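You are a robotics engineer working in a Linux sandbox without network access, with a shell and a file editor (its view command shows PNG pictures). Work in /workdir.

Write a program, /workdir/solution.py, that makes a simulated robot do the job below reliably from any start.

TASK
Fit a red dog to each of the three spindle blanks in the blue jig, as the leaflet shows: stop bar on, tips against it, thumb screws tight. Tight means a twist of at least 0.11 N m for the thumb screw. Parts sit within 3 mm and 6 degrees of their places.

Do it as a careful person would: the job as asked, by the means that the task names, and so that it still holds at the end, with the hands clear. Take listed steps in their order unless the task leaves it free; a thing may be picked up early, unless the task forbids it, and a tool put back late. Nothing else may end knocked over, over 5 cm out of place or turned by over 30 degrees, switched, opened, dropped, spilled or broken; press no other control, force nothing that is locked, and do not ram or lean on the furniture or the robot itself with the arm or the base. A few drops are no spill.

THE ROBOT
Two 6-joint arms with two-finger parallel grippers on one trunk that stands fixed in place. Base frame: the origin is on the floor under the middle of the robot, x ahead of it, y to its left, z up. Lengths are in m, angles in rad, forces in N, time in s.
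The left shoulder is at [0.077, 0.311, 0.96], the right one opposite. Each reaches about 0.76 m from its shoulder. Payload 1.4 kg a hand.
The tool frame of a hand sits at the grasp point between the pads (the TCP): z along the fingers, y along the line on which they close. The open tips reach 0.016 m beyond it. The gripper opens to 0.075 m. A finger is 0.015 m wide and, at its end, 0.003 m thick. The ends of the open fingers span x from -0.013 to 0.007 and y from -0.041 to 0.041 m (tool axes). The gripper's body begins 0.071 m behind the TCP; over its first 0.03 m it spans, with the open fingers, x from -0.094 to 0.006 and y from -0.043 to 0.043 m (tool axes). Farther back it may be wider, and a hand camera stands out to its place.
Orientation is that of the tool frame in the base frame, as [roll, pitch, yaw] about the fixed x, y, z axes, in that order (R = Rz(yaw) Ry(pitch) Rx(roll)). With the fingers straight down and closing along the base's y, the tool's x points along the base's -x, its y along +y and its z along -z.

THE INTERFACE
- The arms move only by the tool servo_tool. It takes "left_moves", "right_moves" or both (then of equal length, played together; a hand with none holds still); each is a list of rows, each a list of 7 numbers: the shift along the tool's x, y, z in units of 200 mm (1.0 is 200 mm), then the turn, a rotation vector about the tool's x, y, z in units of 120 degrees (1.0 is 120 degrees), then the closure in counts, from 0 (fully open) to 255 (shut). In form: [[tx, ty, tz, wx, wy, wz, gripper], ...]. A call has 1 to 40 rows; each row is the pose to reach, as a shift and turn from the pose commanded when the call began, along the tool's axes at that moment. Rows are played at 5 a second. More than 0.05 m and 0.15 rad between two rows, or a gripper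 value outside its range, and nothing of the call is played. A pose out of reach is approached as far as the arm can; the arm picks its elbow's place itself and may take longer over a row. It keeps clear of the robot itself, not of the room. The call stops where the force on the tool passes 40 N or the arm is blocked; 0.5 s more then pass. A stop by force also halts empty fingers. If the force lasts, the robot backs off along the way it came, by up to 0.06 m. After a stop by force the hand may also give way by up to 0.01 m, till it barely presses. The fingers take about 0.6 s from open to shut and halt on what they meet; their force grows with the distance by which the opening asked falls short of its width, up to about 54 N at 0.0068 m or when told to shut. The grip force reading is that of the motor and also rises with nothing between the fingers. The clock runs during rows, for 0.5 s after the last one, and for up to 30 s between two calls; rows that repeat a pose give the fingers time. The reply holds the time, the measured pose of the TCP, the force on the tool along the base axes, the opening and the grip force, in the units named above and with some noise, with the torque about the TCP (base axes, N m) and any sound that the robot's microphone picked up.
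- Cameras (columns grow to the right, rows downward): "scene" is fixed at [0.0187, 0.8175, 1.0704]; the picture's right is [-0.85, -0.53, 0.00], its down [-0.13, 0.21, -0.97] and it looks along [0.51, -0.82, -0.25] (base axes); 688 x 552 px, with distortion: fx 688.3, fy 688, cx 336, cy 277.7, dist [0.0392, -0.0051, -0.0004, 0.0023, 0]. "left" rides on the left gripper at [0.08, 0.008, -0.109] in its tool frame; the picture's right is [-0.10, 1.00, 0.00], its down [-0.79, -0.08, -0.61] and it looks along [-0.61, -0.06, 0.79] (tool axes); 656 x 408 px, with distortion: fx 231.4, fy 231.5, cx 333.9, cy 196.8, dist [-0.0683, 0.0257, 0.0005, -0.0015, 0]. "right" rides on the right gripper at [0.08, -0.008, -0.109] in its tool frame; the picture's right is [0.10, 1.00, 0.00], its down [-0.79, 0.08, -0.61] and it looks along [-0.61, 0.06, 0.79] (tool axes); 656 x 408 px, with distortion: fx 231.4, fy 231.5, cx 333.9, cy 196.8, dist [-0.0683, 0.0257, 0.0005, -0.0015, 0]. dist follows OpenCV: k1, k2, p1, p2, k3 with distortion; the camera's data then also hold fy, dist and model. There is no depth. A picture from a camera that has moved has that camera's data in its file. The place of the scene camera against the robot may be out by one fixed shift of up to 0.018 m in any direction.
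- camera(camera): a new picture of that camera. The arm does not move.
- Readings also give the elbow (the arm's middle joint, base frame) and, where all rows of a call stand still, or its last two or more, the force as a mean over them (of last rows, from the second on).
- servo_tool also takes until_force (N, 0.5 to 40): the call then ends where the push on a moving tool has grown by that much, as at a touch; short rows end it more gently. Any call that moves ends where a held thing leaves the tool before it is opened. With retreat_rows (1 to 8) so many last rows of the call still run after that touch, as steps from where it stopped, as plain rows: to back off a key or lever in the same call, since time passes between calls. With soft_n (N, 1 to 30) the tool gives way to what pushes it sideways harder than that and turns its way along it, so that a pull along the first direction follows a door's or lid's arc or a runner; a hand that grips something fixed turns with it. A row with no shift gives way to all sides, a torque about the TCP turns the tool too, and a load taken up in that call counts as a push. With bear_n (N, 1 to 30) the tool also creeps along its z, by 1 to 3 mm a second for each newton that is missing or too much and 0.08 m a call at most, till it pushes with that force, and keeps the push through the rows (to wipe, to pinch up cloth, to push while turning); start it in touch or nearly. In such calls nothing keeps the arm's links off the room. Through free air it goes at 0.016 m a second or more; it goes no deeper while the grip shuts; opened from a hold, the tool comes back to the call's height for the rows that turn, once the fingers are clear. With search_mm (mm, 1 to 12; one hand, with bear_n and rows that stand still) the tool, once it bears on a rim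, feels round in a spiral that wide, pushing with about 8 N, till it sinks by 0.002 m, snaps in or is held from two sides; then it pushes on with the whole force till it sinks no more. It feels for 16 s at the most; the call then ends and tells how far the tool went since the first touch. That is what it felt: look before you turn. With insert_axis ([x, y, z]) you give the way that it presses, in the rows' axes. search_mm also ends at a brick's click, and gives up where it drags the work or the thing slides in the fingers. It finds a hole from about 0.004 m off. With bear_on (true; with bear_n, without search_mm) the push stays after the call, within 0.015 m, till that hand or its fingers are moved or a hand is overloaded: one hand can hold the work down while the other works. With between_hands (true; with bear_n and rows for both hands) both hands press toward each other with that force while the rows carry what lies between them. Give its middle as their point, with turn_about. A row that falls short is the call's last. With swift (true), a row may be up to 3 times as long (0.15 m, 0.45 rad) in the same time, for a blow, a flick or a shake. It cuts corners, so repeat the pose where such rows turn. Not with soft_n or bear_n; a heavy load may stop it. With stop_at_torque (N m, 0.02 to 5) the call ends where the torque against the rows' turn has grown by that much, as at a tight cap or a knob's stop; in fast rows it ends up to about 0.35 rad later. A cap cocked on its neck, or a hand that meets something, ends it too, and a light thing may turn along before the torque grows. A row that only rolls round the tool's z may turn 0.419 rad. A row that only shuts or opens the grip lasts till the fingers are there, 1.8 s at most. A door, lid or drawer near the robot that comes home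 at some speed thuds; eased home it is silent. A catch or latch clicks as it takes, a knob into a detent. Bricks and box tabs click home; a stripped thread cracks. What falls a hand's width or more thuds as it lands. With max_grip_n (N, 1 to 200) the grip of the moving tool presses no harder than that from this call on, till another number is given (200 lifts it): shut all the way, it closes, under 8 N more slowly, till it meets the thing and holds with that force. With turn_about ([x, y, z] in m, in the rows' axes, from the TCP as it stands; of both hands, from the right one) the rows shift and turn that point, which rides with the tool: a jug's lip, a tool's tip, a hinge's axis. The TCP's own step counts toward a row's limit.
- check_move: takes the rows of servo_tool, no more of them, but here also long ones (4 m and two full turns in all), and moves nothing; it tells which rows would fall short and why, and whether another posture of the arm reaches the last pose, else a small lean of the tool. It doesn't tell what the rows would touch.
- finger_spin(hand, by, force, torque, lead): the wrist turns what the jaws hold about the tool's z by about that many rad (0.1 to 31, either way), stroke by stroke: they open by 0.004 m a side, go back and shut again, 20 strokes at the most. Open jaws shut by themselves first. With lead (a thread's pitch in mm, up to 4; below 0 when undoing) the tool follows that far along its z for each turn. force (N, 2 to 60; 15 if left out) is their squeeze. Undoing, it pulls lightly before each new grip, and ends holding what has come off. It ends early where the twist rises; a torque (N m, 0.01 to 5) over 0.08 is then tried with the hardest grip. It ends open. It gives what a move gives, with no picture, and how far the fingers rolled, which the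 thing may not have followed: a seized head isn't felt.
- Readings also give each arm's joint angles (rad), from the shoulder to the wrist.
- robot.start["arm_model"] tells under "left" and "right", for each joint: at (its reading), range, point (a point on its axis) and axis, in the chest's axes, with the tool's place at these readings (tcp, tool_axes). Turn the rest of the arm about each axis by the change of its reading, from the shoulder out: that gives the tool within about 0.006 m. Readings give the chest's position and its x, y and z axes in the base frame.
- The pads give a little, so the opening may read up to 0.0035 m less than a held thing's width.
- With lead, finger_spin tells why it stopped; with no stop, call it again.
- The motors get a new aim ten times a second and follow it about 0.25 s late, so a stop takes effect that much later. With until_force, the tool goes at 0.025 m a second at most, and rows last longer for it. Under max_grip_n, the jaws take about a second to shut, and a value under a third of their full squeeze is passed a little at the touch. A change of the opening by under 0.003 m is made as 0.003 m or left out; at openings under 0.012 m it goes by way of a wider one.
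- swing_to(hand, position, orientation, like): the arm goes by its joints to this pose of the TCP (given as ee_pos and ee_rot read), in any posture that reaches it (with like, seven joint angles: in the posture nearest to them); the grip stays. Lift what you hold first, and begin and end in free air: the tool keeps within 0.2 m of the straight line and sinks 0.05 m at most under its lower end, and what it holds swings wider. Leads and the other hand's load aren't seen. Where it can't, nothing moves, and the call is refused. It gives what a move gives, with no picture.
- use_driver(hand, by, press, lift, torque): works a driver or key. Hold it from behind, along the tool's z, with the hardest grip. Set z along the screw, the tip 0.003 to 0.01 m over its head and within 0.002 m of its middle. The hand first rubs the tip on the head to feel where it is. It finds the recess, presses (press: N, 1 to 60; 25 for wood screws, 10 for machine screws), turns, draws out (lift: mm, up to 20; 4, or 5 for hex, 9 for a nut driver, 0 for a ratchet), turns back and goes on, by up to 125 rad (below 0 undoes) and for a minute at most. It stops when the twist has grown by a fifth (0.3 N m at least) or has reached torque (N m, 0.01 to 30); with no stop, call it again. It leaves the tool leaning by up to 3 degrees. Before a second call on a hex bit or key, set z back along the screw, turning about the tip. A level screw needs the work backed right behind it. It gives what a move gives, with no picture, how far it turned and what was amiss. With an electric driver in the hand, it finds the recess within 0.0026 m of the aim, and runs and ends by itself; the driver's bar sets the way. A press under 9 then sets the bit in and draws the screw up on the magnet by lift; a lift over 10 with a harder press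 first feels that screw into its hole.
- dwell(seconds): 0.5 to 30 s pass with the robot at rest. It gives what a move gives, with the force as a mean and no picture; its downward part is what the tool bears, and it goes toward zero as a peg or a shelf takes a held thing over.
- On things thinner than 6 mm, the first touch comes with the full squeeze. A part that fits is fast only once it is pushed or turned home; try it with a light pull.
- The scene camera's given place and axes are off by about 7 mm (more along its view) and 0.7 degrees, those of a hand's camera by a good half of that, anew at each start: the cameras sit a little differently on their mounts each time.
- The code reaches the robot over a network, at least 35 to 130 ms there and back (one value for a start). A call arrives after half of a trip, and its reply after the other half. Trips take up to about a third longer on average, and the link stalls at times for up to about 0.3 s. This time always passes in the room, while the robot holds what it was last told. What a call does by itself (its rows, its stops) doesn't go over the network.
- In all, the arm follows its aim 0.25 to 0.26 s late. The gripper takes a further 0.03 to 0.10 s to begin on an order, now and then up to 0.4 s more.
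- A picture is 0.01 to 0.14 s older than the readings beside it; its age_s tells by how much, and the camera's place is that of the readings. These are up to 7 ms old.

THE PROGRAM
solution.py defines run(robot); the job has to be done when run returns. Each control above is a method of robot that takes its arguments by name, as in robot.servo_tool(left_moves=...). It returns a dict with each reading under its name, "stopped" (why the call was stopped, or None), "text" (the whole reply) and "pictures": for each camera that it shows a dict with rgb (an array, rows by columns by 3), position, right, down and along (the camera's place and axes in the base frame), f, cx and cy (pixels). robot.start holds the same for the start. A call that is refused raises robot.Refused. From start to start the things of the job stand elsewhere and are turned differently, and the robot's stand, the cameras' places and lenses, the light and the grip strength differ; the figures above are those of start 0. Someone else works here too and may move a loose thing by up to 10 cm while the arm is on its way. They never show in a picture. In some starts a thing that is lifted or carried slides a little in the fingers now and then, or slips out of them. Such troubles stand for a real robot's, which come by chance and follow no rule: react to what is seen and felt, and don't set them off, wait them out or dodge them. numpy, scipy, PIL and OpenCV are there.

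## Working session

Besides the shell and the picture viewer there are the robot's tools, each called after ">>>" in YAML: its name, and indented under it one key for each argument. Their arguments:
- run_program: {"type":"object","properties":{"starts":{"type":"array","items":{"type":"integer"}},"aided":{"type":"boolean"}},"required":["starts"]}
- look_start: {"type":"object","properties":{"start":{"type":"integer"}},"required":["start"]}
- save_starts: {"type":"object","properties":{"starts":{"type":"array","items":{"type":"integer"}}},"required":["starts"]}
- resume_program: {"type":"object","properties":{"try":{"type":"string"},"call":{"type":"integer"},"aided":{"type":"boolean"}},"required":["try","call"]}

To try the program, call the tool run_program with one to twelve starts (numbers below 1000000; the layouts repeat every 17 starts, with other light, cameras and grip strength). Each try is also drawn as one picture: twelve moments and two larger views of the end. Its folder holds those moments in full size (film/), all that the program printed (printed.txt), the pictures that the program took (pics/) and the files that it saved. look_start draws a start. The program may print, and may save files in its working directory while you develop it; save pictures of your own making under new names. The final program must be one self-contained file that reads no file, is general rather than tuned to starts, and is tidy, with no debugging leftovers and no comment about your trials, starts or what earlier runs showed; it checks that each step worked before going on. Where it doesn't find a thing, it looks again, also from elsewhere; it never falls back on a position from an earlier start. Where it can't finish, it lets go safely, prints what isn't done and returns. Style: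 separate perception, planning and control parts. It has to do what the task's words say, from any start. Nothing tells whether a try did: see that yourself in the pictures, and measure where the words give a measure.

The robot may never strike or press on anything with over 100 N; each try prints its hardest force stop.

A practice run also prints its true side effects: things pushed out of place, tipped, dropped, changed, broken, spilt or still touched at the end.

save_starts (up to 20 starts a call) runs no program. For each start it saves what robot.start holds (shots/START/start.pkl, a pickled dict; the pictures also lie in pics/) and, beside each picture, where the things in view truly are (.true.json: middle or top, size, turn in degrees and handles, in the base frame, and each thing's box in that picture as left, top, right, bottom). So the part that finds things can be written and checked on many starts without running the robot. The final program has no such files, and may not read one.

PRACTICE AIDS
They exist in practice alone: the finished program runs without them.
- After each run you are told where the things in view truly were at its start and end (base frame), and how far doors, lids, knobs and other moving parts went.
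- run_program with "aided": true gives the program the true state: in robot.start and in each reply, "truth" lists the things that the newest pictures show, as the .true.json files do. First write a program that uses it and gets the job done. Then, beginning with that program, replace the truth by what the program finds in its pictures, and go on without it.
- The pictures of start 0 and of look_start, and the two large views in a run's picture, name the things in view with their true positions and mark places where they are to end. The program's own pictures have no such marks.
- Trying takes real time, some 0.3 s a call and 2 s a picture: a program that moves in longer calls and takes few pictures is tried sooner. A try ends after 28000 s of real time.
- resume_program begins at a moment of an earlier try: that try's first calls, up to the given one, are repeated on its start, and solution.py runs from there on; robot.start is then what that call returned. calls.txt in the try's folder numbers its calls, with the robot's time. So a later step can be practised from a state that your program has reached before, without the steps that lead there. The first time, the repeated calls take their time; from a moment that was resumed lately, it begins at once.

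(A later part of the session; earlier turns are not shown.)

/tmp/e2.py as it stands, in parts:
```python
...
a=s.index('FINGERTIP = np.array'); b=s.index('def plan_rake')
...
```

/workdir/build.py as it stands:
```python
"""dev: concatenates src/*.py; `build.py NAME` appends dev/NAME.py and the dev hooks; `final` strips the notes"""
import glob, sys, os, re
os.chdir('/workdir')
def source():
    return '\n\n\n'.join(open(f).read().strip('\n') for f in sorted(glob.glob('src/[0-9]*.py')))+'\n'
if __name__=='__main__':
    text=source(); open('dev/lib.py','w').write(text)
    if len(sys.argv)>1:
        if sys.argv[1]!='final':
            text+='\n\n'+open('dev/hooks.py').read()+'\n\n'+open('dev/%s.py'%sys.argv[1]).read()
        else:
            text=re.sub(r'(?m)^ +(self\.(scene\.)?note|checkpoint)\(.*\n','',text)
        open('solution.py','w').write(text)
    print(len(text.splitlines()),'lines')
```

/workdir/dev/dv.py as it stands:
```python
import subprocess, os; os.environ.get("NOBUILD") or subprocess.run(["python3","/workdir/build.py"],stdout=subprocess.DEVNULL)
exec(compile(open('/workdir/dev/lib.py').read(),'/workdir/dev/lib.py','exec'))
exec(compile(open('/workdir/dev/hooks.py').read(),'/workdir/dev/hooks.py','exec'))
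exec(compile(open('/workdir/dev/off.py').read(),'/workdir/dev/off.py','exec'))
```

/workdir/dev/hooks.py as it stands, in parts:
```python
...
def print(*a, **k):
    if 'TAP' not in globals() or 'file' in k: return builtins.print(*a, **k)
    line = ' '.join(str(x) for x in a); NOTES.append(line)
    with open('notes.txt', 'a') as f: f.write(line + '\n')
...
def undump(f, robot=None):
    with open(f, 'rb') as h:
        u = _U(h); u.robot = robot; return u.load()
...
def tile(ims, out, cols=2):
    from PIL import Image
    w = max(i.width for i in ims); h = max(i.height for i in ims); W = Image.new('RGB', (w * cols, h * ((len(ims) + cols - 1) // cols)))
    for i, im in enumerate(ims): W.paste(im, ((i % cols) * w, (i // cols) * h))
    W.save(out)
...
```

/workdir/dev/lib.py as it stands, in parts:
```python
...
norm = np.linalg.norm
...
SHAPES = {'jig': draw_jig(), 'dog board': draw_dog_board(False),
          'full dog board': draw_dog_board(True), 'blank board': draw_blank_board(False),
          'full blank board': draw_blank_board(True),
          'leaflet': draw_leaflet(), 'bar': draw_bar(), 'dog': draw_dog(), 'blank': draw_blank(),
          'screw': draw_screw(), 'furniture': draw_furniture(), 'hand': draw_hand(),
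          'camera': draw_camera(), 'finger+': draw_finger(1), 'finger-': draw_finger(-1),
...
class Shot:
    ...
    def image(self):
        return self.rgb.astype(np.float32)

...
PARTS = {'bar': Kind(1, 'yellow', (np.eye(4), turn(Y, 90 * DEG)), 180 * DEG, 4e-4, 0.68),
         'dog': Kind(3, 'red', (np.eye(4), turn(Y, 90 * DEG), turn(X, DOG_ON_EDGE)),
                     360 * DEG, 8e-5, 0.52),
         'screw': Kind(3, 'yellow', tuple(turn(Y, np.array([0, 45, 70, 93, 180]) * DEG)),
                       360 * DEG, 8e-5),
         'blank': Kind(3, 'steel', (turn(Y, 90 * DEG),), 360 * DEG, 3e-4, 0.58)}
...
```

```bash
cd /workdir; cat src/10_geometry.py | sed -n 60,160p; cat src/50_paths.py; cat src/00_head.py
```

```text
def angle_between(a, b):
    return np.arccos(np.clip(np.sum(unit(a) * unit(b), axis=-1), -1, 1))


def heading(vector):
    """The angle of a vector about z."""
    return np.arctan2(vector[..., 1], vector[..., 0])


def grid(*axes):
    """Every combination of one value from each of some lists, as rows."""
    return np.stack(np.meshgrid(*axes, indexing='ij'), -1).reshape(-1, len(axes))


FINGERS_DOWN = turn(Y, np.pi)

# The arm's build: link lengths, joint ranges, and each link's mass (kg) and centre of mass.
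UPPER_ARM, FOREARM = 0.264, np.hypot(0.245, 0.06)
ELBOW_STRAIGHT = np.pi / 2 - np.arctan2(0.245, 0.06)
WRIST_DROP = 0.074
WRIST_TO_TCP = np.array([-0.044, 0, -0.1663])
JOINT_LOW = np.array([-2.583, -1.535, ELBOW_STRAIGHT, -1.535, 0.035, -2.059])
JOINT_HIGH = np.array([3.019, 2.059, 3.054, 1.535, 3.106, 2.059])
LINK_MASSES = ((1.2, (0, 0, 0.13)), (0.9, (0.12, 0, 0.05)), (0.45, (0, 0, -0.05)),
               (0.4, (0, 0, -0.02)), (0.75, (-0.035, 0, -0.1)))


def mirror(side):
    return 1 if side == 'left' else -1


class Chain:
    """The kinematics of one arm on a trunk that may stand a little askew."""

    def __init__(self, side, trunk=np.eye(4), offsets=np.zeros(6)):
        self.sign, self.offsets = mirror(side), offsets
        self.base = shift(0.96 * Z) @ trunk @ shift([0.06, 0.3 * self.sign, 0])

    def moved(self, pose):
        """The same arm with its base carried by a pose."""
        chain = copy.copy(self)
        chain.base = pose @ self.base
        return chain

    def links(self, joints):
        """Poses of shoulder, elbow, forearm end, wrist and tool."""
        q = np.moveaxis(np.asarray(joints, float), -1, 0)
        shoulder = self.base @ turn(Z, -self.sign * q[0]) @ shift(0.02 * X) @ turn(Y, q[1])
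        elbow = shoulder @ shift(UPPER_ARM * Z) @ turn(Y, q[2] - np.pi / 2)
        forearm = elbow @ shift([0.245, 0, 0.06]) @ turn(Y, q[3] - np.pi / 2)
        wrist = forearm @ shift(-WRIST_DROP * Z) @ turn(X, self.sign * (q[4] - np.pi / 2))
        tool = wrist @ turn(Z, self.sign * q[5]) @ shift(WRIST_TO_TCP) @ FINGERS_DOWN
        return shoulder, elbow, forearm, wrist, tool

    def tool(self, joints):
        return self.links(joints)[-1]

    def joints(self, pose):
        """Joint angles that give a tool pose (or many); not a number where it is out of reach."""
        hand = inv(self.base) @ pose @ FINGERS_DOWN
        wrist = hand[..., :3, 3] - hand[..., :3, :3] @ WRIST_TO_TCP
        bearing = heading(wrist)
        local = turn(Z, -bearing) @ hand
        swing = np.arcsin(np.clip(-local[..., 1, 2], -1, 1))
        pitch = np.arctan2(local[..., 0, 2], local[..., 2, 2])
        roll = np.arctan2(local[..., 1, 0], local[..., 1, 1])
        out = np.hypot(wrist[..., 0], wrist[..., 1]) - 0.02 + WRIST_DROP * np.sin(pitch)
        up = wrist[..., 2] + WRIST_DROP * np.cos(pitch)
        cosine = (out ** 2 + up ** 2 - UPPER_ARM ** 2 - FOREARM ** 2) / (2 * UPPER_ARM * FOREARM)
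        bend = np.arccos(np.where(np.abs(cosine) <= 1, cosine, np.nan))
        lean = np.arctan2(out, up) - np.arctan2(FOREARM * np.sin(bend),
                                                UPPER_ARM + FOREARM * np.cos(bend))
        elbow = bend + ELBOW_STRAIGHT
        return np.stack([-self.sign * bearing, lean, elbow, pitch - lean - elbow + np.pi,
                         self.sign * swing + np.pi / 2, self.sign * roll], -1)

    def room(self, joints):
        """How far the joints are from their limits and the elbow is from straight."""
        room = np.minimum(joints - self.offsets - JOINT_LOW, JOINT_HIGH + self.offsets - joints)
        room[..., 2] -= 0.4
        return np.nan_to_num(room.min(-1), nan=-1.0)

    def jacobian(self, joints):
        """The tool's twist per radian of each joint, a row to a joint."""
        tools = self.tool(np.asarray(joints)[..., None, :] + 1e-5 * np.eye(7, 6))
        return twist_between(tools[..., 6:, :, :], tools[..., :6, :, :]) / 1e-5

    def weight_torques(self, joints):
        """Roughly the torques that the arm's own weight puts on its joints."""
        links = self.links(np.asarray(joints)[..., None, :] + 1e-4 * np.eye(7, 6))
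        energy = sum(9.8 * mass * (link @ (*middle, 1))[..., 2]
                     for link, (mass, middle) in zip(links, LINK_MASSES))
        return (energy[..., 6:] - energy[..., :6]) / 1e-4
# ======================================================================================
# Planning: clearance, routes and viewpoints
# ======================================================================================

WIDE_OPEN = 0.075
JOINT_MARGIN = 0.1  # kept from the ends of the joints' ranges
ARMS_APART = 0.07  # kept between the arms, on top of any margin


def resample(chain, waypoints, stride, swing):
    """Joint angles along waypoints, in even steps of at most a stride and a swing of the tool."""
    waypoints = np.array(waypoints)
    fine = np.concatenate([np.linspace(a, b, int(np.abs(b - a).max() / 0.1) + 1, endpoint=False)
                           for a, b in zip(waypoints, waypoints[1:])] + [waypoints[-1:]])
    poses = chain.tool(fine)
    twists = twist_between(poses[:-1], poses[1:])
    effort = np.r_[0, np.cumsum(np.maximum(norm(twists[:, 3:], axis=1) / stride,
                                           norm(twists[:, :3], axis=1) / swing) + 1e-9)]
    marks = np.linspace(0, effort[-1], int(np.ceil(effort[-1])) + 1)
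    return np.array([np.interp(marks, effort, column) for column in fine.T]).T


def straight(start, end):
    """Poses along a straight line from one pose to another."""
    twist = twist_between(start, end)
    count = int(max(norm(twist[3:]) / 0.004, norm(twist[:3]) / 0.04)) + 2
    return np.array([nudge(start, twist * share) for share in np.linspace(0, 1, count)])


def rest_joints(chain):
    """The posture in which an arm waits, clear of the work."""
    return chain.joints(shift([0.26, 0.44 * chain.sign, 1.0]) @ FINGERS_DOWN)


class Mover:
    """An arm as the planner sees it: with its opening and its load, among obstacles."""

    def __init__(self, chain, gap, obstacles, other_arm, load=None):
        self.chain, self.obstacles, self.other_arm = chain, obstacles, other_arm
        self.things = hand_things(np.eye(4), gap) + ([load] if load else [])
        self.points = skin_of(self.things)

    def room(self, joints, limit):
        """The clearance of hand, load and forearm in a posture, up to a limit."""
        _, elbow, wrist, _, tool = self.chain.links(joints)
        links = skin_of([Thing('forearm', elbow), Thing('wrist', wrist)])
        points = np.r_[carry(tool, self.points), links]
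        return min(distances(points, self.obstacles, limit).min(),
                   distances(points, self.other_arm, limit + ARMS_APART).min() - ARMS_APART)

    def rough_rooms(self, tools, limit):
        """An upper bound of the room at many tool poses, by a few points of the hand."""
        few = self.points[ConvexHull(self.points).vertices[::4]]
        points = carry_all(tools, few).reshape(-1, 3)
        rooms = np.minimum(distances(points, self.obstacles, limit),
                           distances(points, self.other_arm, limit + ARMS_APART) - ARMS_APART)
        return rooms.reshape(len(tools), -1).min(1)

    def is_clear(self, waypoints, margin):
        """Whether a path keeps a margin, or else the room that its nearer end has."""
        path = resample(self.chain, waypoints, 0.012, 0.08)
        places = self.chain.tool(path)[:, :3, 3]
        ends = [(places[k], self.room(path[k], margin)) for k in (0, -1)]
        for joints, place in zip(path[1:-1], places[1:-1]):
            needed = min(room - MM + 0.3 * norm(place - end) for end, room in ends)
            if self.room(joints, margin) < min(needed, margin - MM):
                return False
        return True

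    def exits(self, joints):
        """Postures by which to leave a posture or come to it: ever higher ones, then roomy ones."""
        lifts = np.clip(joints + np.outer((0, 0.06, 0.12, 0.2, 0.3, 0.45), (0, -1, 0, 1, 0, 0)),
                        JOINT_LOW + JOINT_MARGIN, JOINT_HIGH - JOINT_MARGIN)
        upward = shift(0.05 * grid((-1, 0, 1), (-1, 0, 1), [1]))
        steps = self.chain.joints(upward @ self.chain.tool(joints))
        steps = sorted(steps[self.chain.room(steps) > 0], key=lambda step: -self.room(step, 0.06))
        return [*lifts, *steps[:2]]

    def route(self, start, end):
        """Joint waypoints of a clear path, raised or drawn in as far as it takes."""
        pairs = sorted(itertools.product(enumerate(self.exits(start)), enumerate(self.exits(end))),
                       key=lambda pair: pair[0][0] + pair[1][0])
        first, last = (np.r_[joints[0], rest_joints(self.chain)[1:]] for joints in (start, end))
        options = [[start, out, back, end] for (_, out), (_, back) in pairs]
        options += [[start, out, *middle, back, end] for (j, out), (k, back) in pairs if j == k
                    for middle in ([first], [last], [first, last])]
        for margin in (0.022, 0.012):
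            for waypoints in options:
                if self.is_clear(waypoints, margin):
                    return waypoints
        raise Setback('no clear path')


def viewpoints(mover, mount, here, probes, reach, eyes=(), margin=0.03):
    """Joint angles, best first, from which a hand camera sees some points well.

    reach is the range of distances. The view is to differ from those of some other eyes;
    for a long thing, only the angle around it counts.
    """
    random, count = np.random.default_rng(len(eyes)), 40000
    target = probes.mean(0)
    tilt, bearing = random.uniform(0, 65 * DEG, count), random.uniform(-np.pi, np.pi, count)
    tools = (turn(Z, bearing) @ turn(Y, tilt) @ turn(Z, random.uniform(-np.pi, np.pi, count))
             @ FINGERS_DOWN)
    aside, above = random.uniform(-0.7, 0.7, count), random.uniform(0.05, 0.6, count)
    sight = np.einsum('nij,nj->ni', (tools @ mount)[:, :3, :3],
                      unit(np.c_[aside, -above, np.ones(count)]))
    distance = random.uniform(*reach, count)
    tools[:, :3, 3] = target - sight * distance[:, None] - (tools @ mount)[:, :3, 3]
    cameras, joints = tools @ mount, mover.chain.joints(tools)
    cost = 12 * distance + 0.3 * np.abs(joints - here).max(1) + 0.3 * tilt
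    cost += np.abs(aside) * 0.7 + np.abs(above - 0.4) + 0.7 * sight[:, 2]
    _, extents, axes = np.linalg.svd(probes - target)
    telling = axes[1:] if extents[0] > 3 * extents[1] else axes
    for eye in eyes:
        apart = angle_between(-sight @ telling.T, telling @ (eye - target))
        cost += 3 * np.exp(-(apart / (45 * DEG)) ** 2)
    usable = np.nonzero((mover.chain.room(joints) > JOINT_MARGIN) & (sight[:, 2] < -0.35)
                        & (tools[:, 2, 3] > TABLE_TOP + margin + 0.02))[0]
    usable, rated = usable[mover.rough_rooms(tools[usable], margin) >= margin], []
    for k in usable[np.argsort(cost[usable])][:1000]:
        tool, eye = tools[k], cameras[k, :3, 3]
        if mover.room(joints[k], margin) >= margin:
            own = [thing.at(tool @ thing.pose) for thing in mover.things if thing.kind != 'camera']
            local = carry(inv(cameras[k]), probes)
            seen = (np.abs(local[:, :2]) < local[:, 2:] * [1.25, 0.78]).all(1)
            seen &= unhidden(eye, probes, own + mover.obstacles + mover.other_arm)
            rated.append((cost[k] + 5 * (1 - seen.mean()), k))
            if len(rated) == 200 or (len(rated) > 5 and min(rated)[0] < cost[k]):
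                break
    return [joints[k] for _, k in sorted(rated)[:6]]
"""Fits three carrier dogs to three spindle blanks in the setting jig.

Order of work: stop bar, dogs, blanks, thumb screws. The hand cameras locate every thing by
fitting its outline, and the jig serves as the target that calibrates them.

The parts of this file:
    Basics      geometry, the arms' kinematics, and drawings of the things and of the hands
    Perception  from pictures to the poses of the hands and of the things
    Planning    clear routes, viewpoints, grips and strokes; nothing here moves the robot
    Control     the arms' motions, and the skills that are made of them
    The job     the steps in their order, and what is done after a setback

Lengths are in metres and angles in radians, except in the drawings of the things (mm).
A pose is a 4 x 4 matrix in the base frame; a twist is a rotation vector and a shift.
"""
import contextlib
import copy
import functools
import itertools
from dataclasses import dataclass

import cv2
import numpy as np
from scipy.spatial import ConvexHull, cKDTree
from scipy.spatial.transform import Rotation

MM = 0.001
DEG = np.pi / 180
X, Y, Z = np.eye(3)
SIDES = ('left', 'right')
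TABLE_TOP = 0.74
inv = np.linalg.inv
norm = np.linalg.norm


class Setback(Exception):
    """A step did not work out."""
```

```bash
cd /workdir; cat > /tmp/d4.py <<'EOF'
import glob,re,numpy as np
rows=[]
for f in sorted(glob.glob('runs/03[3-5]*/notes.txt')+glob.glob('runs/042*/notes.txt')):
    L=open(f).read().split('\n'); kind=None; grip=None
    for i,l in enumerate(L):
        m=re.match(r'#(\d+) adopt (\w+)',l)
        m=re.match(r'#(\d+) plan (\w+) (\S+) (\w+) \[(.*?)\] rpy \[(.*?)\]',l)
        if m: grip=(m[5],m[6]); side=m[2]
        if l.startswith('checkpoint') and 'tip' in l: kind='screw'
        if l.startswith('checkpoint') and 'stop_bar' in l: kind='dog'
        m=re.match(r'#(\d+) tip miss \[(.*?)\] \[(.*?)\] \((.*?)\)',l)
        if m and kind=='screw':
            miss=np.array(m[2].split(),float); q=np.array(m[4].split(),float); d=-miss[2]; a=np.hypot(*miss[:2])
            ok=d>0.8 and a<(6 if d>3 else 0.9+0.4*d)
            rows.append((f.split('/')[1],int(m[1]),ok,miss,q,grip,side))
rows.sort(key=lambda r:r[4][4])
q5=np.array([r[4][4] for r in rows]); ok=np.array([r[2] for r in rows])
for lo,hi in ((0,.45),(.45,.6),(.6,.8),(.8,1),(1,1.3),(1.3,3)):
    s=(q5>=lo)&(q5<hi); print(lo,hi,s.sum(),ok[s].mean().round(2) if s.any() else '', np.percentile([np.linalg.norm(r[3][:2]) for r,k in zip(rows,s) if k],[50,90]).round(1) if s.any() else '')
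import collections
g=collections.defaultdict(list)
for r in rows: g[' '.join(r[5][1].split()[1:2])].append(r)
for k,v in sorted(g.items(),key=lambda kv:float(kv[0])): print('pitch',k,len(v),np.mean([r[2] for r in v]).round(2),'q5',np.percentile([r[4][4] for r in v],[10,50,90]).round(2))
EOF
python3 /tmp/d4.py; grep -h -B3 "stops so far\|passed its limit" runs/042_start47/notes.txt | cut -c1-220
```

```text
0 0.45 15 0.2 [2. 4.]
0.45 0.6 15 0.4 [1.9 2.8]
0.6 0.8 12 0.5 [2.4 3.4]
0.8 1 42 0.57 [1.8 3.8]
1 1.3 30 0.43 [1.5 3. ]
1.3 3 22 0.36 [3.9 9.1]
pitch -60. 38 0.26 q5 [0.39 0.54 2.78]
pitch -30. 2 0.5 q5 [2.14 2.15 2.16]
pitch 36. 6 0.33 q5 [1.06 1.12 1.14]
pitch 42. 1 1.0 q5 [0.84 0.84 0.84]
pitch 48. 11 0.45 q5 [0.67 0.73 1.22]
pitch 54. 57 0.58 q5 [0.81 0.96 1.09]
pitch 60. 12 0.42 q5 [0.47 0.55 0.96]
pitch 66. 9 0.33 q5 [0.56 0.93 0.96]
#651 tip miss [-4.98 -1.27 -0.22] [-0.88  0.48  0.  ] (0.18 1.16 1.22 0.45 0.37 1.76)
#659 tip miss [-1.2   0.12 -0.15] [-0.98 -0.2   0.  ] (0.18 1.13 1.21 0.52 0.46 1.72)
#667 tip miss [-2.32  0.58 -0.14] [-0.36  0.93  0.  ] (0.16 1.21 1.13 0.57 0.32 1.77)
   [#673 servo_tool: stops so far: 1, the hardest at 40 N | stopped in row 7 (left hand): the force on the tool passed its limit at 40 N (the readings are from after the stop); the commanded pose is now the measured one]
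middle thumb screw: the left arm was stopped (stopped in row 7 (left hand): the force on the tool passed its limit at 40 N (the readings are from after the stop); the commanded pose is now the measured one)
```

```bash
cd /workdir; nproc; cat par.sh; cat > /tmp/d5.py <<'EOF'
import glob,re,numpy as np
for kind in ('bar','dog','screw','blank'):
    R=[]
    for f in sorted(glob.glob('runs/03[3-5]*/notes.txt')+glob.glob('runs/042*/notes.txt')):
        for l in open(f):
            m=re.match(r'#(\d+) adopt (\w+) (\S+) (\d+) \[(.*?)\] rpy \[(.*?)\]',l)
            if m and m[2]==kind and float(m[3])>0.4: R.append((float(m[3]),int(m[4]),f.split('/')[1],m[1],m[5],m[6]))
    q=np.array([r[0] for r in R]); s=np.array([r[1] for r in R])
    print(kind,len(R),'q',np.percentile(q,[2,10,50]).round(2),'s',np.percentile(s,[2,10,50]))
    if kind!='blank':
        for r in R:
            if r[0]<0.62 or r[1]<150: print('   ',r)
EOF
python3 /tmp/d5.py; python3 - <<'EOF'
exec(open('/workdir/dev/dv.py').read())
print({k:len(SHAPES[k].points) for k in PARTS})
EOF
```

```text
2
#!/bin/bash
# par.sh script args...: two workers
export OMP_NUM_THREADS=1 OPENBLAS_NUM_THREADS=1
s=$1; shift; python3 /workdir/build.py >/dev/null
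printf '%s\n' "$@" | NOBUILD=1 xargs -P2 -n1 python3 $s 2>&1 | sed 's/np.float64//g'
bar 66 q [0.51 0.82 0.97] s [194.2 303.  558. ]
    (0.504, 300, '042_start51', '209', '544.4 245.4 760.9', '  0.    0.8 175.3')
    (0.509, 246, '042_start51', '209', '544.3 245.4 761. ', ' -0.1   0.5 175.4')
    (0.509, 246, '042_start51', '209', '544.3 245.4 761. ', ' -0.1   0.5 175.4')
    (0.5086, 248, '042_start51', '209', '544.3 245.5 761. ', ' 0.1 -0.4 -4.6')
dog 172 q [0.73 0.76 0.83] s [272.82 321.1  386.5 ]
    (0.8984, 128, '034_start4', '116', '554.8 101.5 794.7', ' 3.6 -3.  92. ')
screw 247 q [0.59 0.69 0.77] s [137.44 288.2  368.  ]
    (0.5149, 369, '034_start4', '427', '335.9 -79.6 749.8', '179.7  85.6 -45. ')
    (0.8357, 140, '034_start4', '556', '391.3 104.5 751.9', ' -7.1  89.2 -11.7')
    (0.7778, 81, '034_start8', '192', '495.9  84.4 768.5', '  5.4  69.2 179.9')
    (0.5679, 81, '034_start9', '308', '399.1 258.4 750.6', ' 4.8 72.2 75.3')
    (0.5748, 353, '034_start9', '1009', '331.6  74.8 752.1', '158.1  89.7  26.2')
    (0.5942, 473, '035_start13', '64', '452.5 276.7 751.2', '-166.2   88.5  -39.8')
    (0.7991, 73, '035_start24', '462', '382. 312. 745.', ' 178.9    1.2 -180. ')
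    (0.5703, 310, '035_start31', '416', '429.   10.9 746.3', '-179.9   -0.6 -180. ')
    (0.8426, 108, '042_start42', '427', '483.4  90.2 761.3', '-31.6  89.7 111.8')
    (0.6274, 72, '042_start44', '404', '459.9 201.4 758.9', ' -38.2   43.7 -109. ')
    (0.5948, 377, '042_start44', '626', '400.5 191.1 751.8', '-158.7   89.7  122. ')
    (0.6028, 167, '042_start47', '602', '352.3 115.2 747. ', ' -1.   88.7 102. ')
blank 244 q [0.41 0.5  0.81] s [ 46.16 124.3  429.  ]
{'bar': 408, 'dog': 452, 'screw': 255, 'blank': 280}
```

```bash
cd /workdir; cat > /tmp/d6.py <<'EOF'
exec(open('/workdir/dev/dv.py').read())
from PIL import Image
def masks(image):
    red, green, blue = np.moveaxis(cv2.GaussianBlur(image, (0, 0), 0.7) + 2, -1, 0)
    top = np.maximum(np.maximum(red, green), blue); low = np.minimum(np.minimum(red, green), blue)
    old=(top - low < 0.18 * top) & (top > 45)
    new=(top - low < 0.3 * top) & (top > 45) & (green*green < 1.3*red*blue)
    return old,new
ims=[]
for f in ('042_start49/recognise_829_16','042_start47/recognise_276_12','042_start45/recognise_266_14','042_start49/recognise_842_17'):
    scene,args,kw=undump('runs/'+f+'.pkl')
    for s in args[2][:2]:
        old,new=masks(s.image()); im=(255*(s.rgb/255.)**.8).astype('uint8'); m=np.zeros_like(im); m[new]=(255,160,0); m[old&new]=255; m[old&~new]=(0,100,255); m[s.covered]=60
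        ims+= [Image.fromarray(im).resize((492,306)),Image.fromarray(m).resize((492,306))]
tile(ims,'/tmp/a.png',4)
EOF
python3 /tmp/d6.py
```

```text
(no output)
```

View /tmp/a.png

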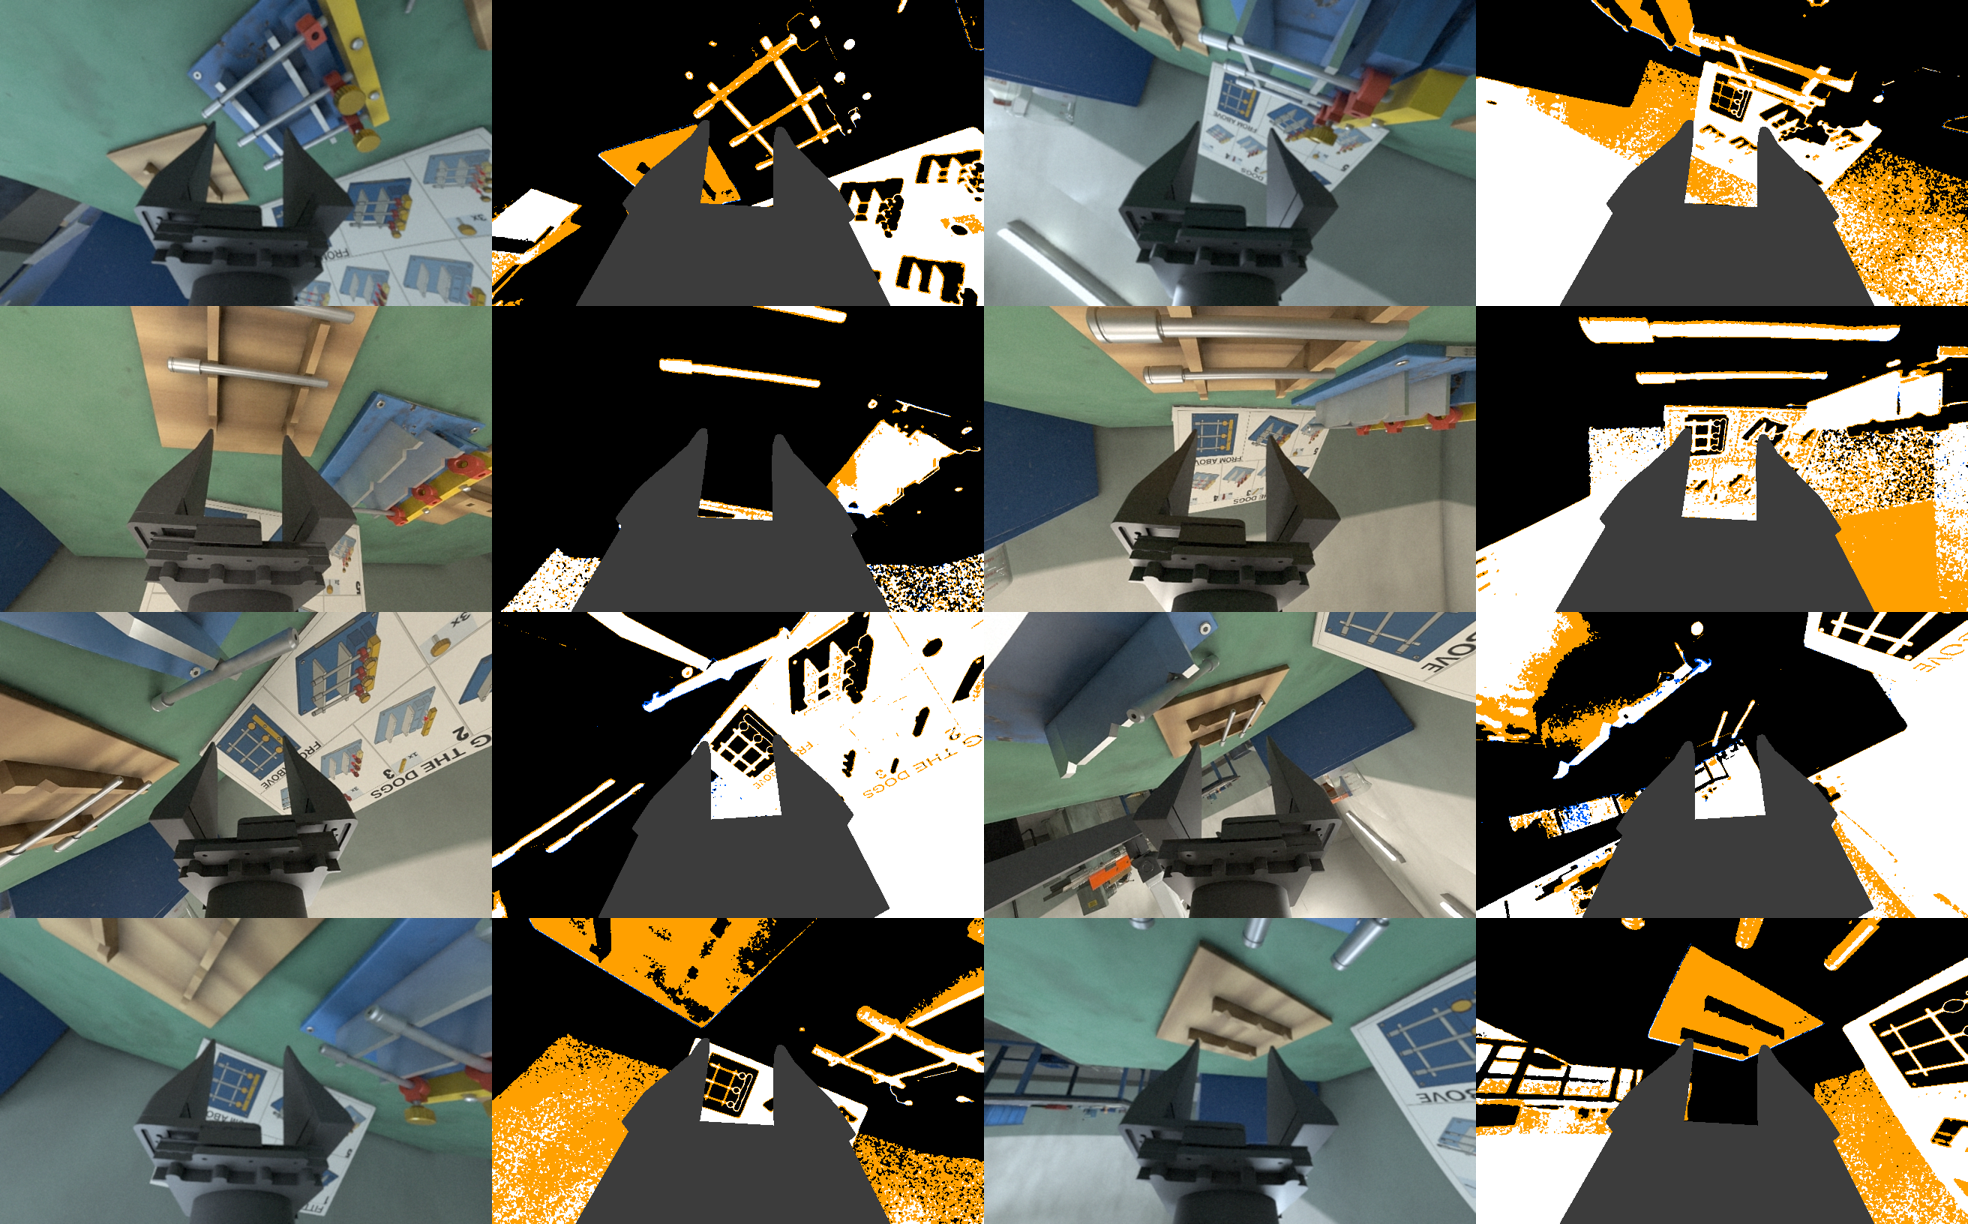

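```bash
cd /workdir; cat > /tmp/d7.py <<'EOF'
import glob,cv2,numpy as np,os
np.set_printoptions(precision=3,suppress=True,linewidth=200)
for run in sorted(glob.glob('runs/036_*')+glob.glob('runs/042_*')):
    for side in ('left','right'):
        fs=sorted(glob.glob(run+'/pics/*_%s.png'%side))[::4][:30]; G=[];T=[]
        for f in fs:
            im=cv2.imread(f)[...,::-1].astype(float); g=im[330:,270:400].reshape(-1,3).mean(0)
            s=cv2.GaussianBlur(im,(0,0),2); m=(s[...,1]**2>1.5*s[...,0]*s[...,2])&(s[...,1]>s[...,0])&(s[...,1]>s[...,2])&(s[...,1]>50)
            G.append([np.log(g[0]/g[2]),np.log(g[1]/np.sqrt(g[0]*g[2])),g[1]])
            if m.sum()>5000: t=np.median(s[m],0); T.append([np.log(t[0]/t[2]),np.log(t[1]/np.sqrt(t[0]*t[2])),t[1]])
        print(run[5:],side[0],'grip',np.mean(G,0),'sd',np.std(G,0)[:2],'table',np.mean(T,0),'sd',np.std(T,0)[:2])
EOF
python3 /tmp/d7.py; cat src/35_calibration.py | sed -n 1,123p; ls shots | wc -l
```

```text
036_start34 l grip [ 0.003  0.03  35.758] sd [0.037 0.019] table [-0.146  0.281 93.177] sd [0.012 0.015]
036_start34 r grip [ 0.05  -0.007 39.273] sd [0.007 0.007] table [-0.093  0.266 91.884] sd [0.005 0.006]
036_start35 l grip [ 0.05   0.053 34.904] sd [0.018 0.022] table [-0.089  0.293 88.675] sd [0.009 0.015]
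036_start35 r grip [ 0.024  0.042 41.334] sd [0.011 0.029] table [ -0.113   0.295 102.183] sd [0.006 0.007]
036_start36 l grip [ 0.101  0.065 30.901] sd [0.042 0.027] table [-0.056  0.287 80.666] sd [0.014 0.021]
036_start36 r grip [ 0.021  0.041 48.972] sd [0.016 0.011] table [-0.111  0.308 92.993] sd [0.008 0.012]
036_start37 l grip [ 0.081  0.044 32.583] sd [0.029 0.026] table [-0.075  0.282 86.975] sd [0.011 0.016]
036_start37 r grip [ 0.023  0.034 43.692] sd [0.014 0.025] table [ -0.114   0.285 108.452] sd [0.009 0.01 ]
036_start38 l grip [ 0.134  0.056 28.171] sd [0.037 0.033] table [-0.024  0.272 87.711] sd [0.01  0.022]
036_start38 r grip [ 0.188  0.028 33.792] sd [0.025 0.02 ] table [ 0.025  0.29  81.306] sd [0.009 0.011]
036_start39 l grip [ 0.001  0.061 38.735] sd [0.029 0.022] table [-0.138  0.311 93.006] sd [0.01  0.019]
036_start39 r grip [ 0.038  0.037 52.104] sd [0.014 0.017] table [ -0.094   0.297 112.042] sd [0.009 0.009]
036_start40 l grip [-0.005  0.059 46.238] sd [0.023 0.019] table [ -0.13    0.295 100.675] sd [0.017 0.027]
036_start40 r grip [ 0.136  0.042 40.508] sd [0.021 0.03 ] table [ -0.014   0.284 112.747] sd [0.01  0.009]
036_start41 l grip [ 0.269  0.045 26.642] sd [0.03  0.014] table [ 0.058  0.293 74.81 ] sd [0.011 0.008]
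036_start41 r grip [ 0.077  0.015 48.724] sd [0.008 0.002] table [ -0.056   0.29  101.616] sd [0.003 0.003]
036_start43 l grip [ 0.077  0.039 39.098] sd [0.036 0.022] table [-0.067  0.291 89.338] sd [0.009 0.014]
036_start43 r grip [ 0.031  0.044 35.205] sd [0.023 0.022] table [-0.107  0.298 89.707] sd [0.009 0.007]
036_start50 l grip [ 0.026  0.034 31.66 ] sd [0.027 0.025] table [-0.129  0.289 79.859] sd [0.009 0.015]
036_start50 r grip [-0.121  0.021 39.841] sd [0.017 0.023] table [-0.244  0.28  99.641] sd [0.018 0.011]
042_start40 l grip [-0.003  0.062 42.737] sd [0.018 0.015] table [ -0.13    0.292 101.03 ] sd [0.013 0.027]
042_start40 r grip [ 0.147  0.039 38.969] sd [0.035 0.029] table [ -0.015   0.284 111.542] sd [0.008 0.009]
042_start41 l grip [ 0.222  0.038 31.822] sd [0.047 0.026] table [ 0.052  0.291 80.772] sd [0.009 0.011]
042_start41 r grip [ 0.085  0.029 41.957] sd [0.016 0.016] table [-0.054  0.29  96.716] sd [0.006 0.008]
042_start42 l grip [ 0.019  0.089 41.661] sd [0.054 0.033] table [ -0.127   0.309 101.705] sd [0.011 0.015]
042_start42 r grip [ 0.041  0.053 43.125] sd [0.02  0.018] table [ -0.104   0.303 108.195] sd [0.009 0.008]
042_start44 l grip [-0.075  0.027 42.394] sd [0.009 0.014] table [-0.192  0.273 95.967] sd [0.015 0.026]
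042_start44 r grip [-0.116  0.036 55.552] sd [0.007 0.018] table [ -0.235   0.291 124.144] sd [0.009 0.011]
042_start45 l grip [ 0.142  0.045 37.786] sd [0.033 0.02 ] table [-0.021  0.299 89.355] sd [0.007 0.012]
042_start45 r grip [ 0.03   0.028 48.61 ] sd [0.019 0.022] table [ -0.103   0.277 115.827] sd [0.007 0.005]
042_start46 l grip [ 0.076  0.083 39.172] sd [0.078 0.039] table [ -0.096   0.302 104.551] sd [0.009 0.017]
042_start46 r grip [-0.055  0.035 53.558] sd [0.008 0.017] table [ -0.184   0.297 120.769] sd [0.005 0.007]
042_start47 l grip [ 0.072  0.086 31.32 ] sd [0.038 0.028] table [-0.077  0.307 90.982] sd [0.013 0.015]
042_start47 r grip [ 0.162  0.041 41.906] sd [0.026 0.019] table [  0.013   0.292 108.983] sd [0.009 0.006]
042_start48 l grip [ 0.107  0.062 37.501] sd [0.045 0.028] table [-0.045  0.299 89.477] sd [0.009 0.017]
042_start48 r grip [ 0.108  0.061 36.332] sd [0.02  0.017] table [-0.046  0.314 93.344] sd [0.007 0.008]
042_start49 l grip [-0.073  0.046 41.702] sd [0.024 0.02 ] table [-0.213  0.294 94.225] sd [0.007 0.016]
042_start49 r grip [-0.237  0.054 36.838] sd [0.017 0.026] table [ -0.34    0.294 104.235] sd [0.007 0.006]
042_start51 l grip [-0.1    0.056 39.962] sd [0.04  0.028] table [ -0.232   0.296 106.592] sd [0.012 0.015]
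042_start51 r grip [-0.032  0.042 47.725] sd [0.013 0.019] table [ -0.169   0.301 111.727] sd [0.011 0.007]
# ======================================================================================
# Perception: where the hands and their cameras truly are
# ======================================================================================

def picture_pose(picture):
    """The camera pose that the motors' readings give."""
    axes = np.array([picture['right'], picture['down'], picture['along']], float).T
    pose = shift(picture['position'])
    pose[:3, :3] = Rotation.from_matrix(axes).as_matrix()
    return pose


def read_pose(reply, side):
    """The tool pose that the motors' readings give."""
    pose = shift(reply[side + '_ee_pos'])
    pose[:3, :3] = Rotation.from_euler('xyz', reply[side + '_ee_rot']).as_matrix()
    return pose


# How well a camera's pose is known by the readings, before and after the calibration.
ROUGH_CAMERA = stiffness(3 * DEG, 12 * MM)
CAMERA_SCATTER = stiffness(0.3 * DEG, 1.2 * MM)

# The joints give under the arm's weight (rad per N m, beyond the usual torques), and the trunk
# may stand askew (roll, pitch, rise). The spreads tell how far the calibration may move these.
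USUAL_TORQUES = np.array([0, 9, 5, 0, 0, 0])
USUAL_SAG = np.array([0, 1, 0.3, 7, 7, 1]) / 1000
SAG_SPREAD = np.array([0.1, 1, 2, 6, 10, 10]) / 1000
TRUNK_SPREAD = np.array([0.5 * DEG, 0.8 * DEG, 3 * MM])


class Calibration:
    """How one arm's true joints differ from its readings, and the true seat of its camera."""

    def __init__(self, side, given_mount):
        self.side, self.given_mount = side, given_mount
        self.ideal = self.chain = Chain(side)
        self.mount = self.finger_mount = given_mount
        self.mount_weight = stiffness(0.5 * DEG, 6 * MM)
        self.sag, self.sightings = USUAL_SAG, []

    def errors(self, joints):
        """What has to be added to the readings in a posture, or in many."""
        return self.chain.offsets + self.sag * (self.ideal.weight_torques(joints) - USUAL_TORQUES)

    def place(self, shot):
        """Sets a shot's camera pose by the arm's readings, and marks what the hand covers."""
        tool = self.chain.tool(shot.readings + self.errors(shot.readings))
        shot.pose = tool @ self.mount
        shot.weight = CAMERA_SCATTER if len(self.sightings) > 2 else ROUGH_CAMERA
        shot.covered = shot.silhouette(
            hand_things(shot.pose @ inv(self.finger_mount), shot.gap)[:3], 2)

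    def fit_mount(self, shots):
        """Finds the camera's seat from the edges of the fingers; tells how well they matched."""
        best = None
        for offset in grid((-5, 0, 5), (-5, 0, 5), (-8, 0, 8)) * MM:
            mount, weight, match = self.given_mount @ shift(offset), self.mount_weight, 0
            for shot in shots:
                shot.pose, shot.covered = mount, np.zeros_like(shot.covered)
                fingers = hand_things(np.eye(4), shot.gap)[:2]
                fit = align([shot], fingers, [FIXED] * 2, shot_weights=[weight])
                mount, weight, match = fit.poses[0], fit.weights[0], match + fit.match.mean()
            if best is None or match > best[0]:
                best = match, mount, weight
        match, self.finger_mount, self.mount_weight = best
        self.mount = self.finger_mount
        return match / len(shots)


@dataclass
class Sighting:
    """A thing that lies on the table as a camera saw it, and the weight of that view."""
    readings: np.ndarray
    mark: Thing
    seen: np.ndarray
    weight: np.ndarray


def root(*weights):
    """What scales a twist to standard deviations, under several independent errors."""
    return np.linalg.cholesky(inv(sum(inv(weight) for weight in weights))).T


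def calibrate(calibrations):
    """Fits trunk, sag, joint offsets, camera seats and the sighted things to all sightings."""
    marks = list({id(s.mark): s.mark for c in calibrations for s in c.sightings}.values())
    starts = [mark.pose for mark in marks]
    roots = [np.array([root(s.weight, CAMERA_SCATTER) for s in c.sightings]) for c in calibrations]
    seats = [inv(root(c.mount_weight, stiffness(0.1 * DEG, 0.3 * MM))) for c in calibrations]

    def adopt(values):
        """Sets all unknowns from their values, which count in standard deviations."""
        trunk, sag, arms, places = np.split(values, [3, 9, 33])
        roll, pitch, rise = trunk * TRUNK_SPREAD
        for c, own, seat in zip(calibrations, arms.reshape(2, 12), seats):
            c.chain = Chain(c.side, shift(rise * Z) @ turn([roll, pitch, 0]), own[:6] * 2.5 * DEG)
            c.sag = USUAL_SAG + sag * SAG_SPREAD
            c.mount = nudge(c.finger_mount, seat @ own[6:])
        for mark, start, (yaw, x, y) in zip(marks, starts, 0.1 * places.reshape(-1, 3)):
            mark.pose = nudge(start, np.r_[0, 0, yaw, x, y, 0])

    def residuals(values):
        """The values themselves, and how far each camera then is from where it saw itself."""
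        adopt(values)
        rows = [values]
        for c, own_roots in zip(calibrations, roots):
            if c.sightings:
                readings = np.array([s.readings for s in c.sightings])
                views = c.chain.tool(readings + c.errors(readings)) @ c.mount
                seen = np.array([s.mark.pose @ inv(s.seen) for s in c.sightings])
                rows.append((own_roots @ twist_between(seen, views)[..., None]).ravel())
        return np.concatenate(rows)

    values = np.zeros(33 + 3 * len(marks))
    for k in range(10):
        misfit = residuals(values)
        if k % 4 == 0:
            nearby = values + 1e-4 * np.eye(len(values))
            slopes = (np.array([residuals(each) for each in nearby]) - misfit) / 1e-4
        trust = 1 / np.hypot(1, misfit / 2 * (k > 1))
        values = values - np.linalg.solve(slopes * trust @ slopes.T, slopes * trust @ misfit)
    adopt(values)
17
```

```bash
cd /workdir; cat > /tmp/d8.py <<'EOF'
import glob,cv2,numpy as np,os
np.set_printoptions(precision=3,suppress=True,linewidth=200)
R=[]
for run in sorted(glob.glob('runs/036_*')+glob.glob('runs/042_*')):
    for side in ('left','right'):
        fs=sorted(glob.glob(run+'/pics/*_%s.png'%side)); T=[]
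        for f in fs[1::8][:10]:
            im=cv2.imread(f)[...,::-1].astype(float)
            s=cv2.GaussianBlur(im,(0,0),2); m=(s[...,1]**2>1.5*s[...,0]*s[...,2])&(s[...,1]>s[...,0])&(s[...,1]>s[...,2])&(s[...,1]>50)
            if m.sum()>5000: t=np.median(s[m],0); T.append(np.log(t[0]/t[2]))
        im=cv2.imread(fs[0])[...,::-1].astype(float); out=[np.mean(T)]
        for box in (im[330:,270:400],im[-40:,280:380],im[300:,250:420]):
            g=box.reshape(-1,3).mean(0); out+=[np.log(g[0]/g[2])]
        R.append(out+[g[1]])
R=np.array(R); print(os.path.basename(fs[0]),R[:,-1].min(),R[:,-1].max())
for k in (1,2,3): print(k,np.polyfit(R[:,k],R[:,0],1),(R[:,k]-R[:,0]).mean(),(R[:,k]-R[:,0]).std(),np.abs(R[:,k]-R[:,0]-(R[:,k]-R[:,0]).mean()).max(),R[:,k].mean())
EOF
python3 /tmp/d8.py
```

```text
000_right.png 29.20359477124183 72.76209150326797
1 [ 0.867 -0.146] 0.1522162335455603 0.016763730590519322 0.04038601995679478 0.050300612278336584
2 [ 0.832 -0.147] 0.15651383792550258 0.02047798484407949 0.05158112021288791 0.05459821665827882
3 [ 0.85  -0.146] 0.153621877075471 0.020270974246933054 0.044019058895733404 0.05170625580824728
```

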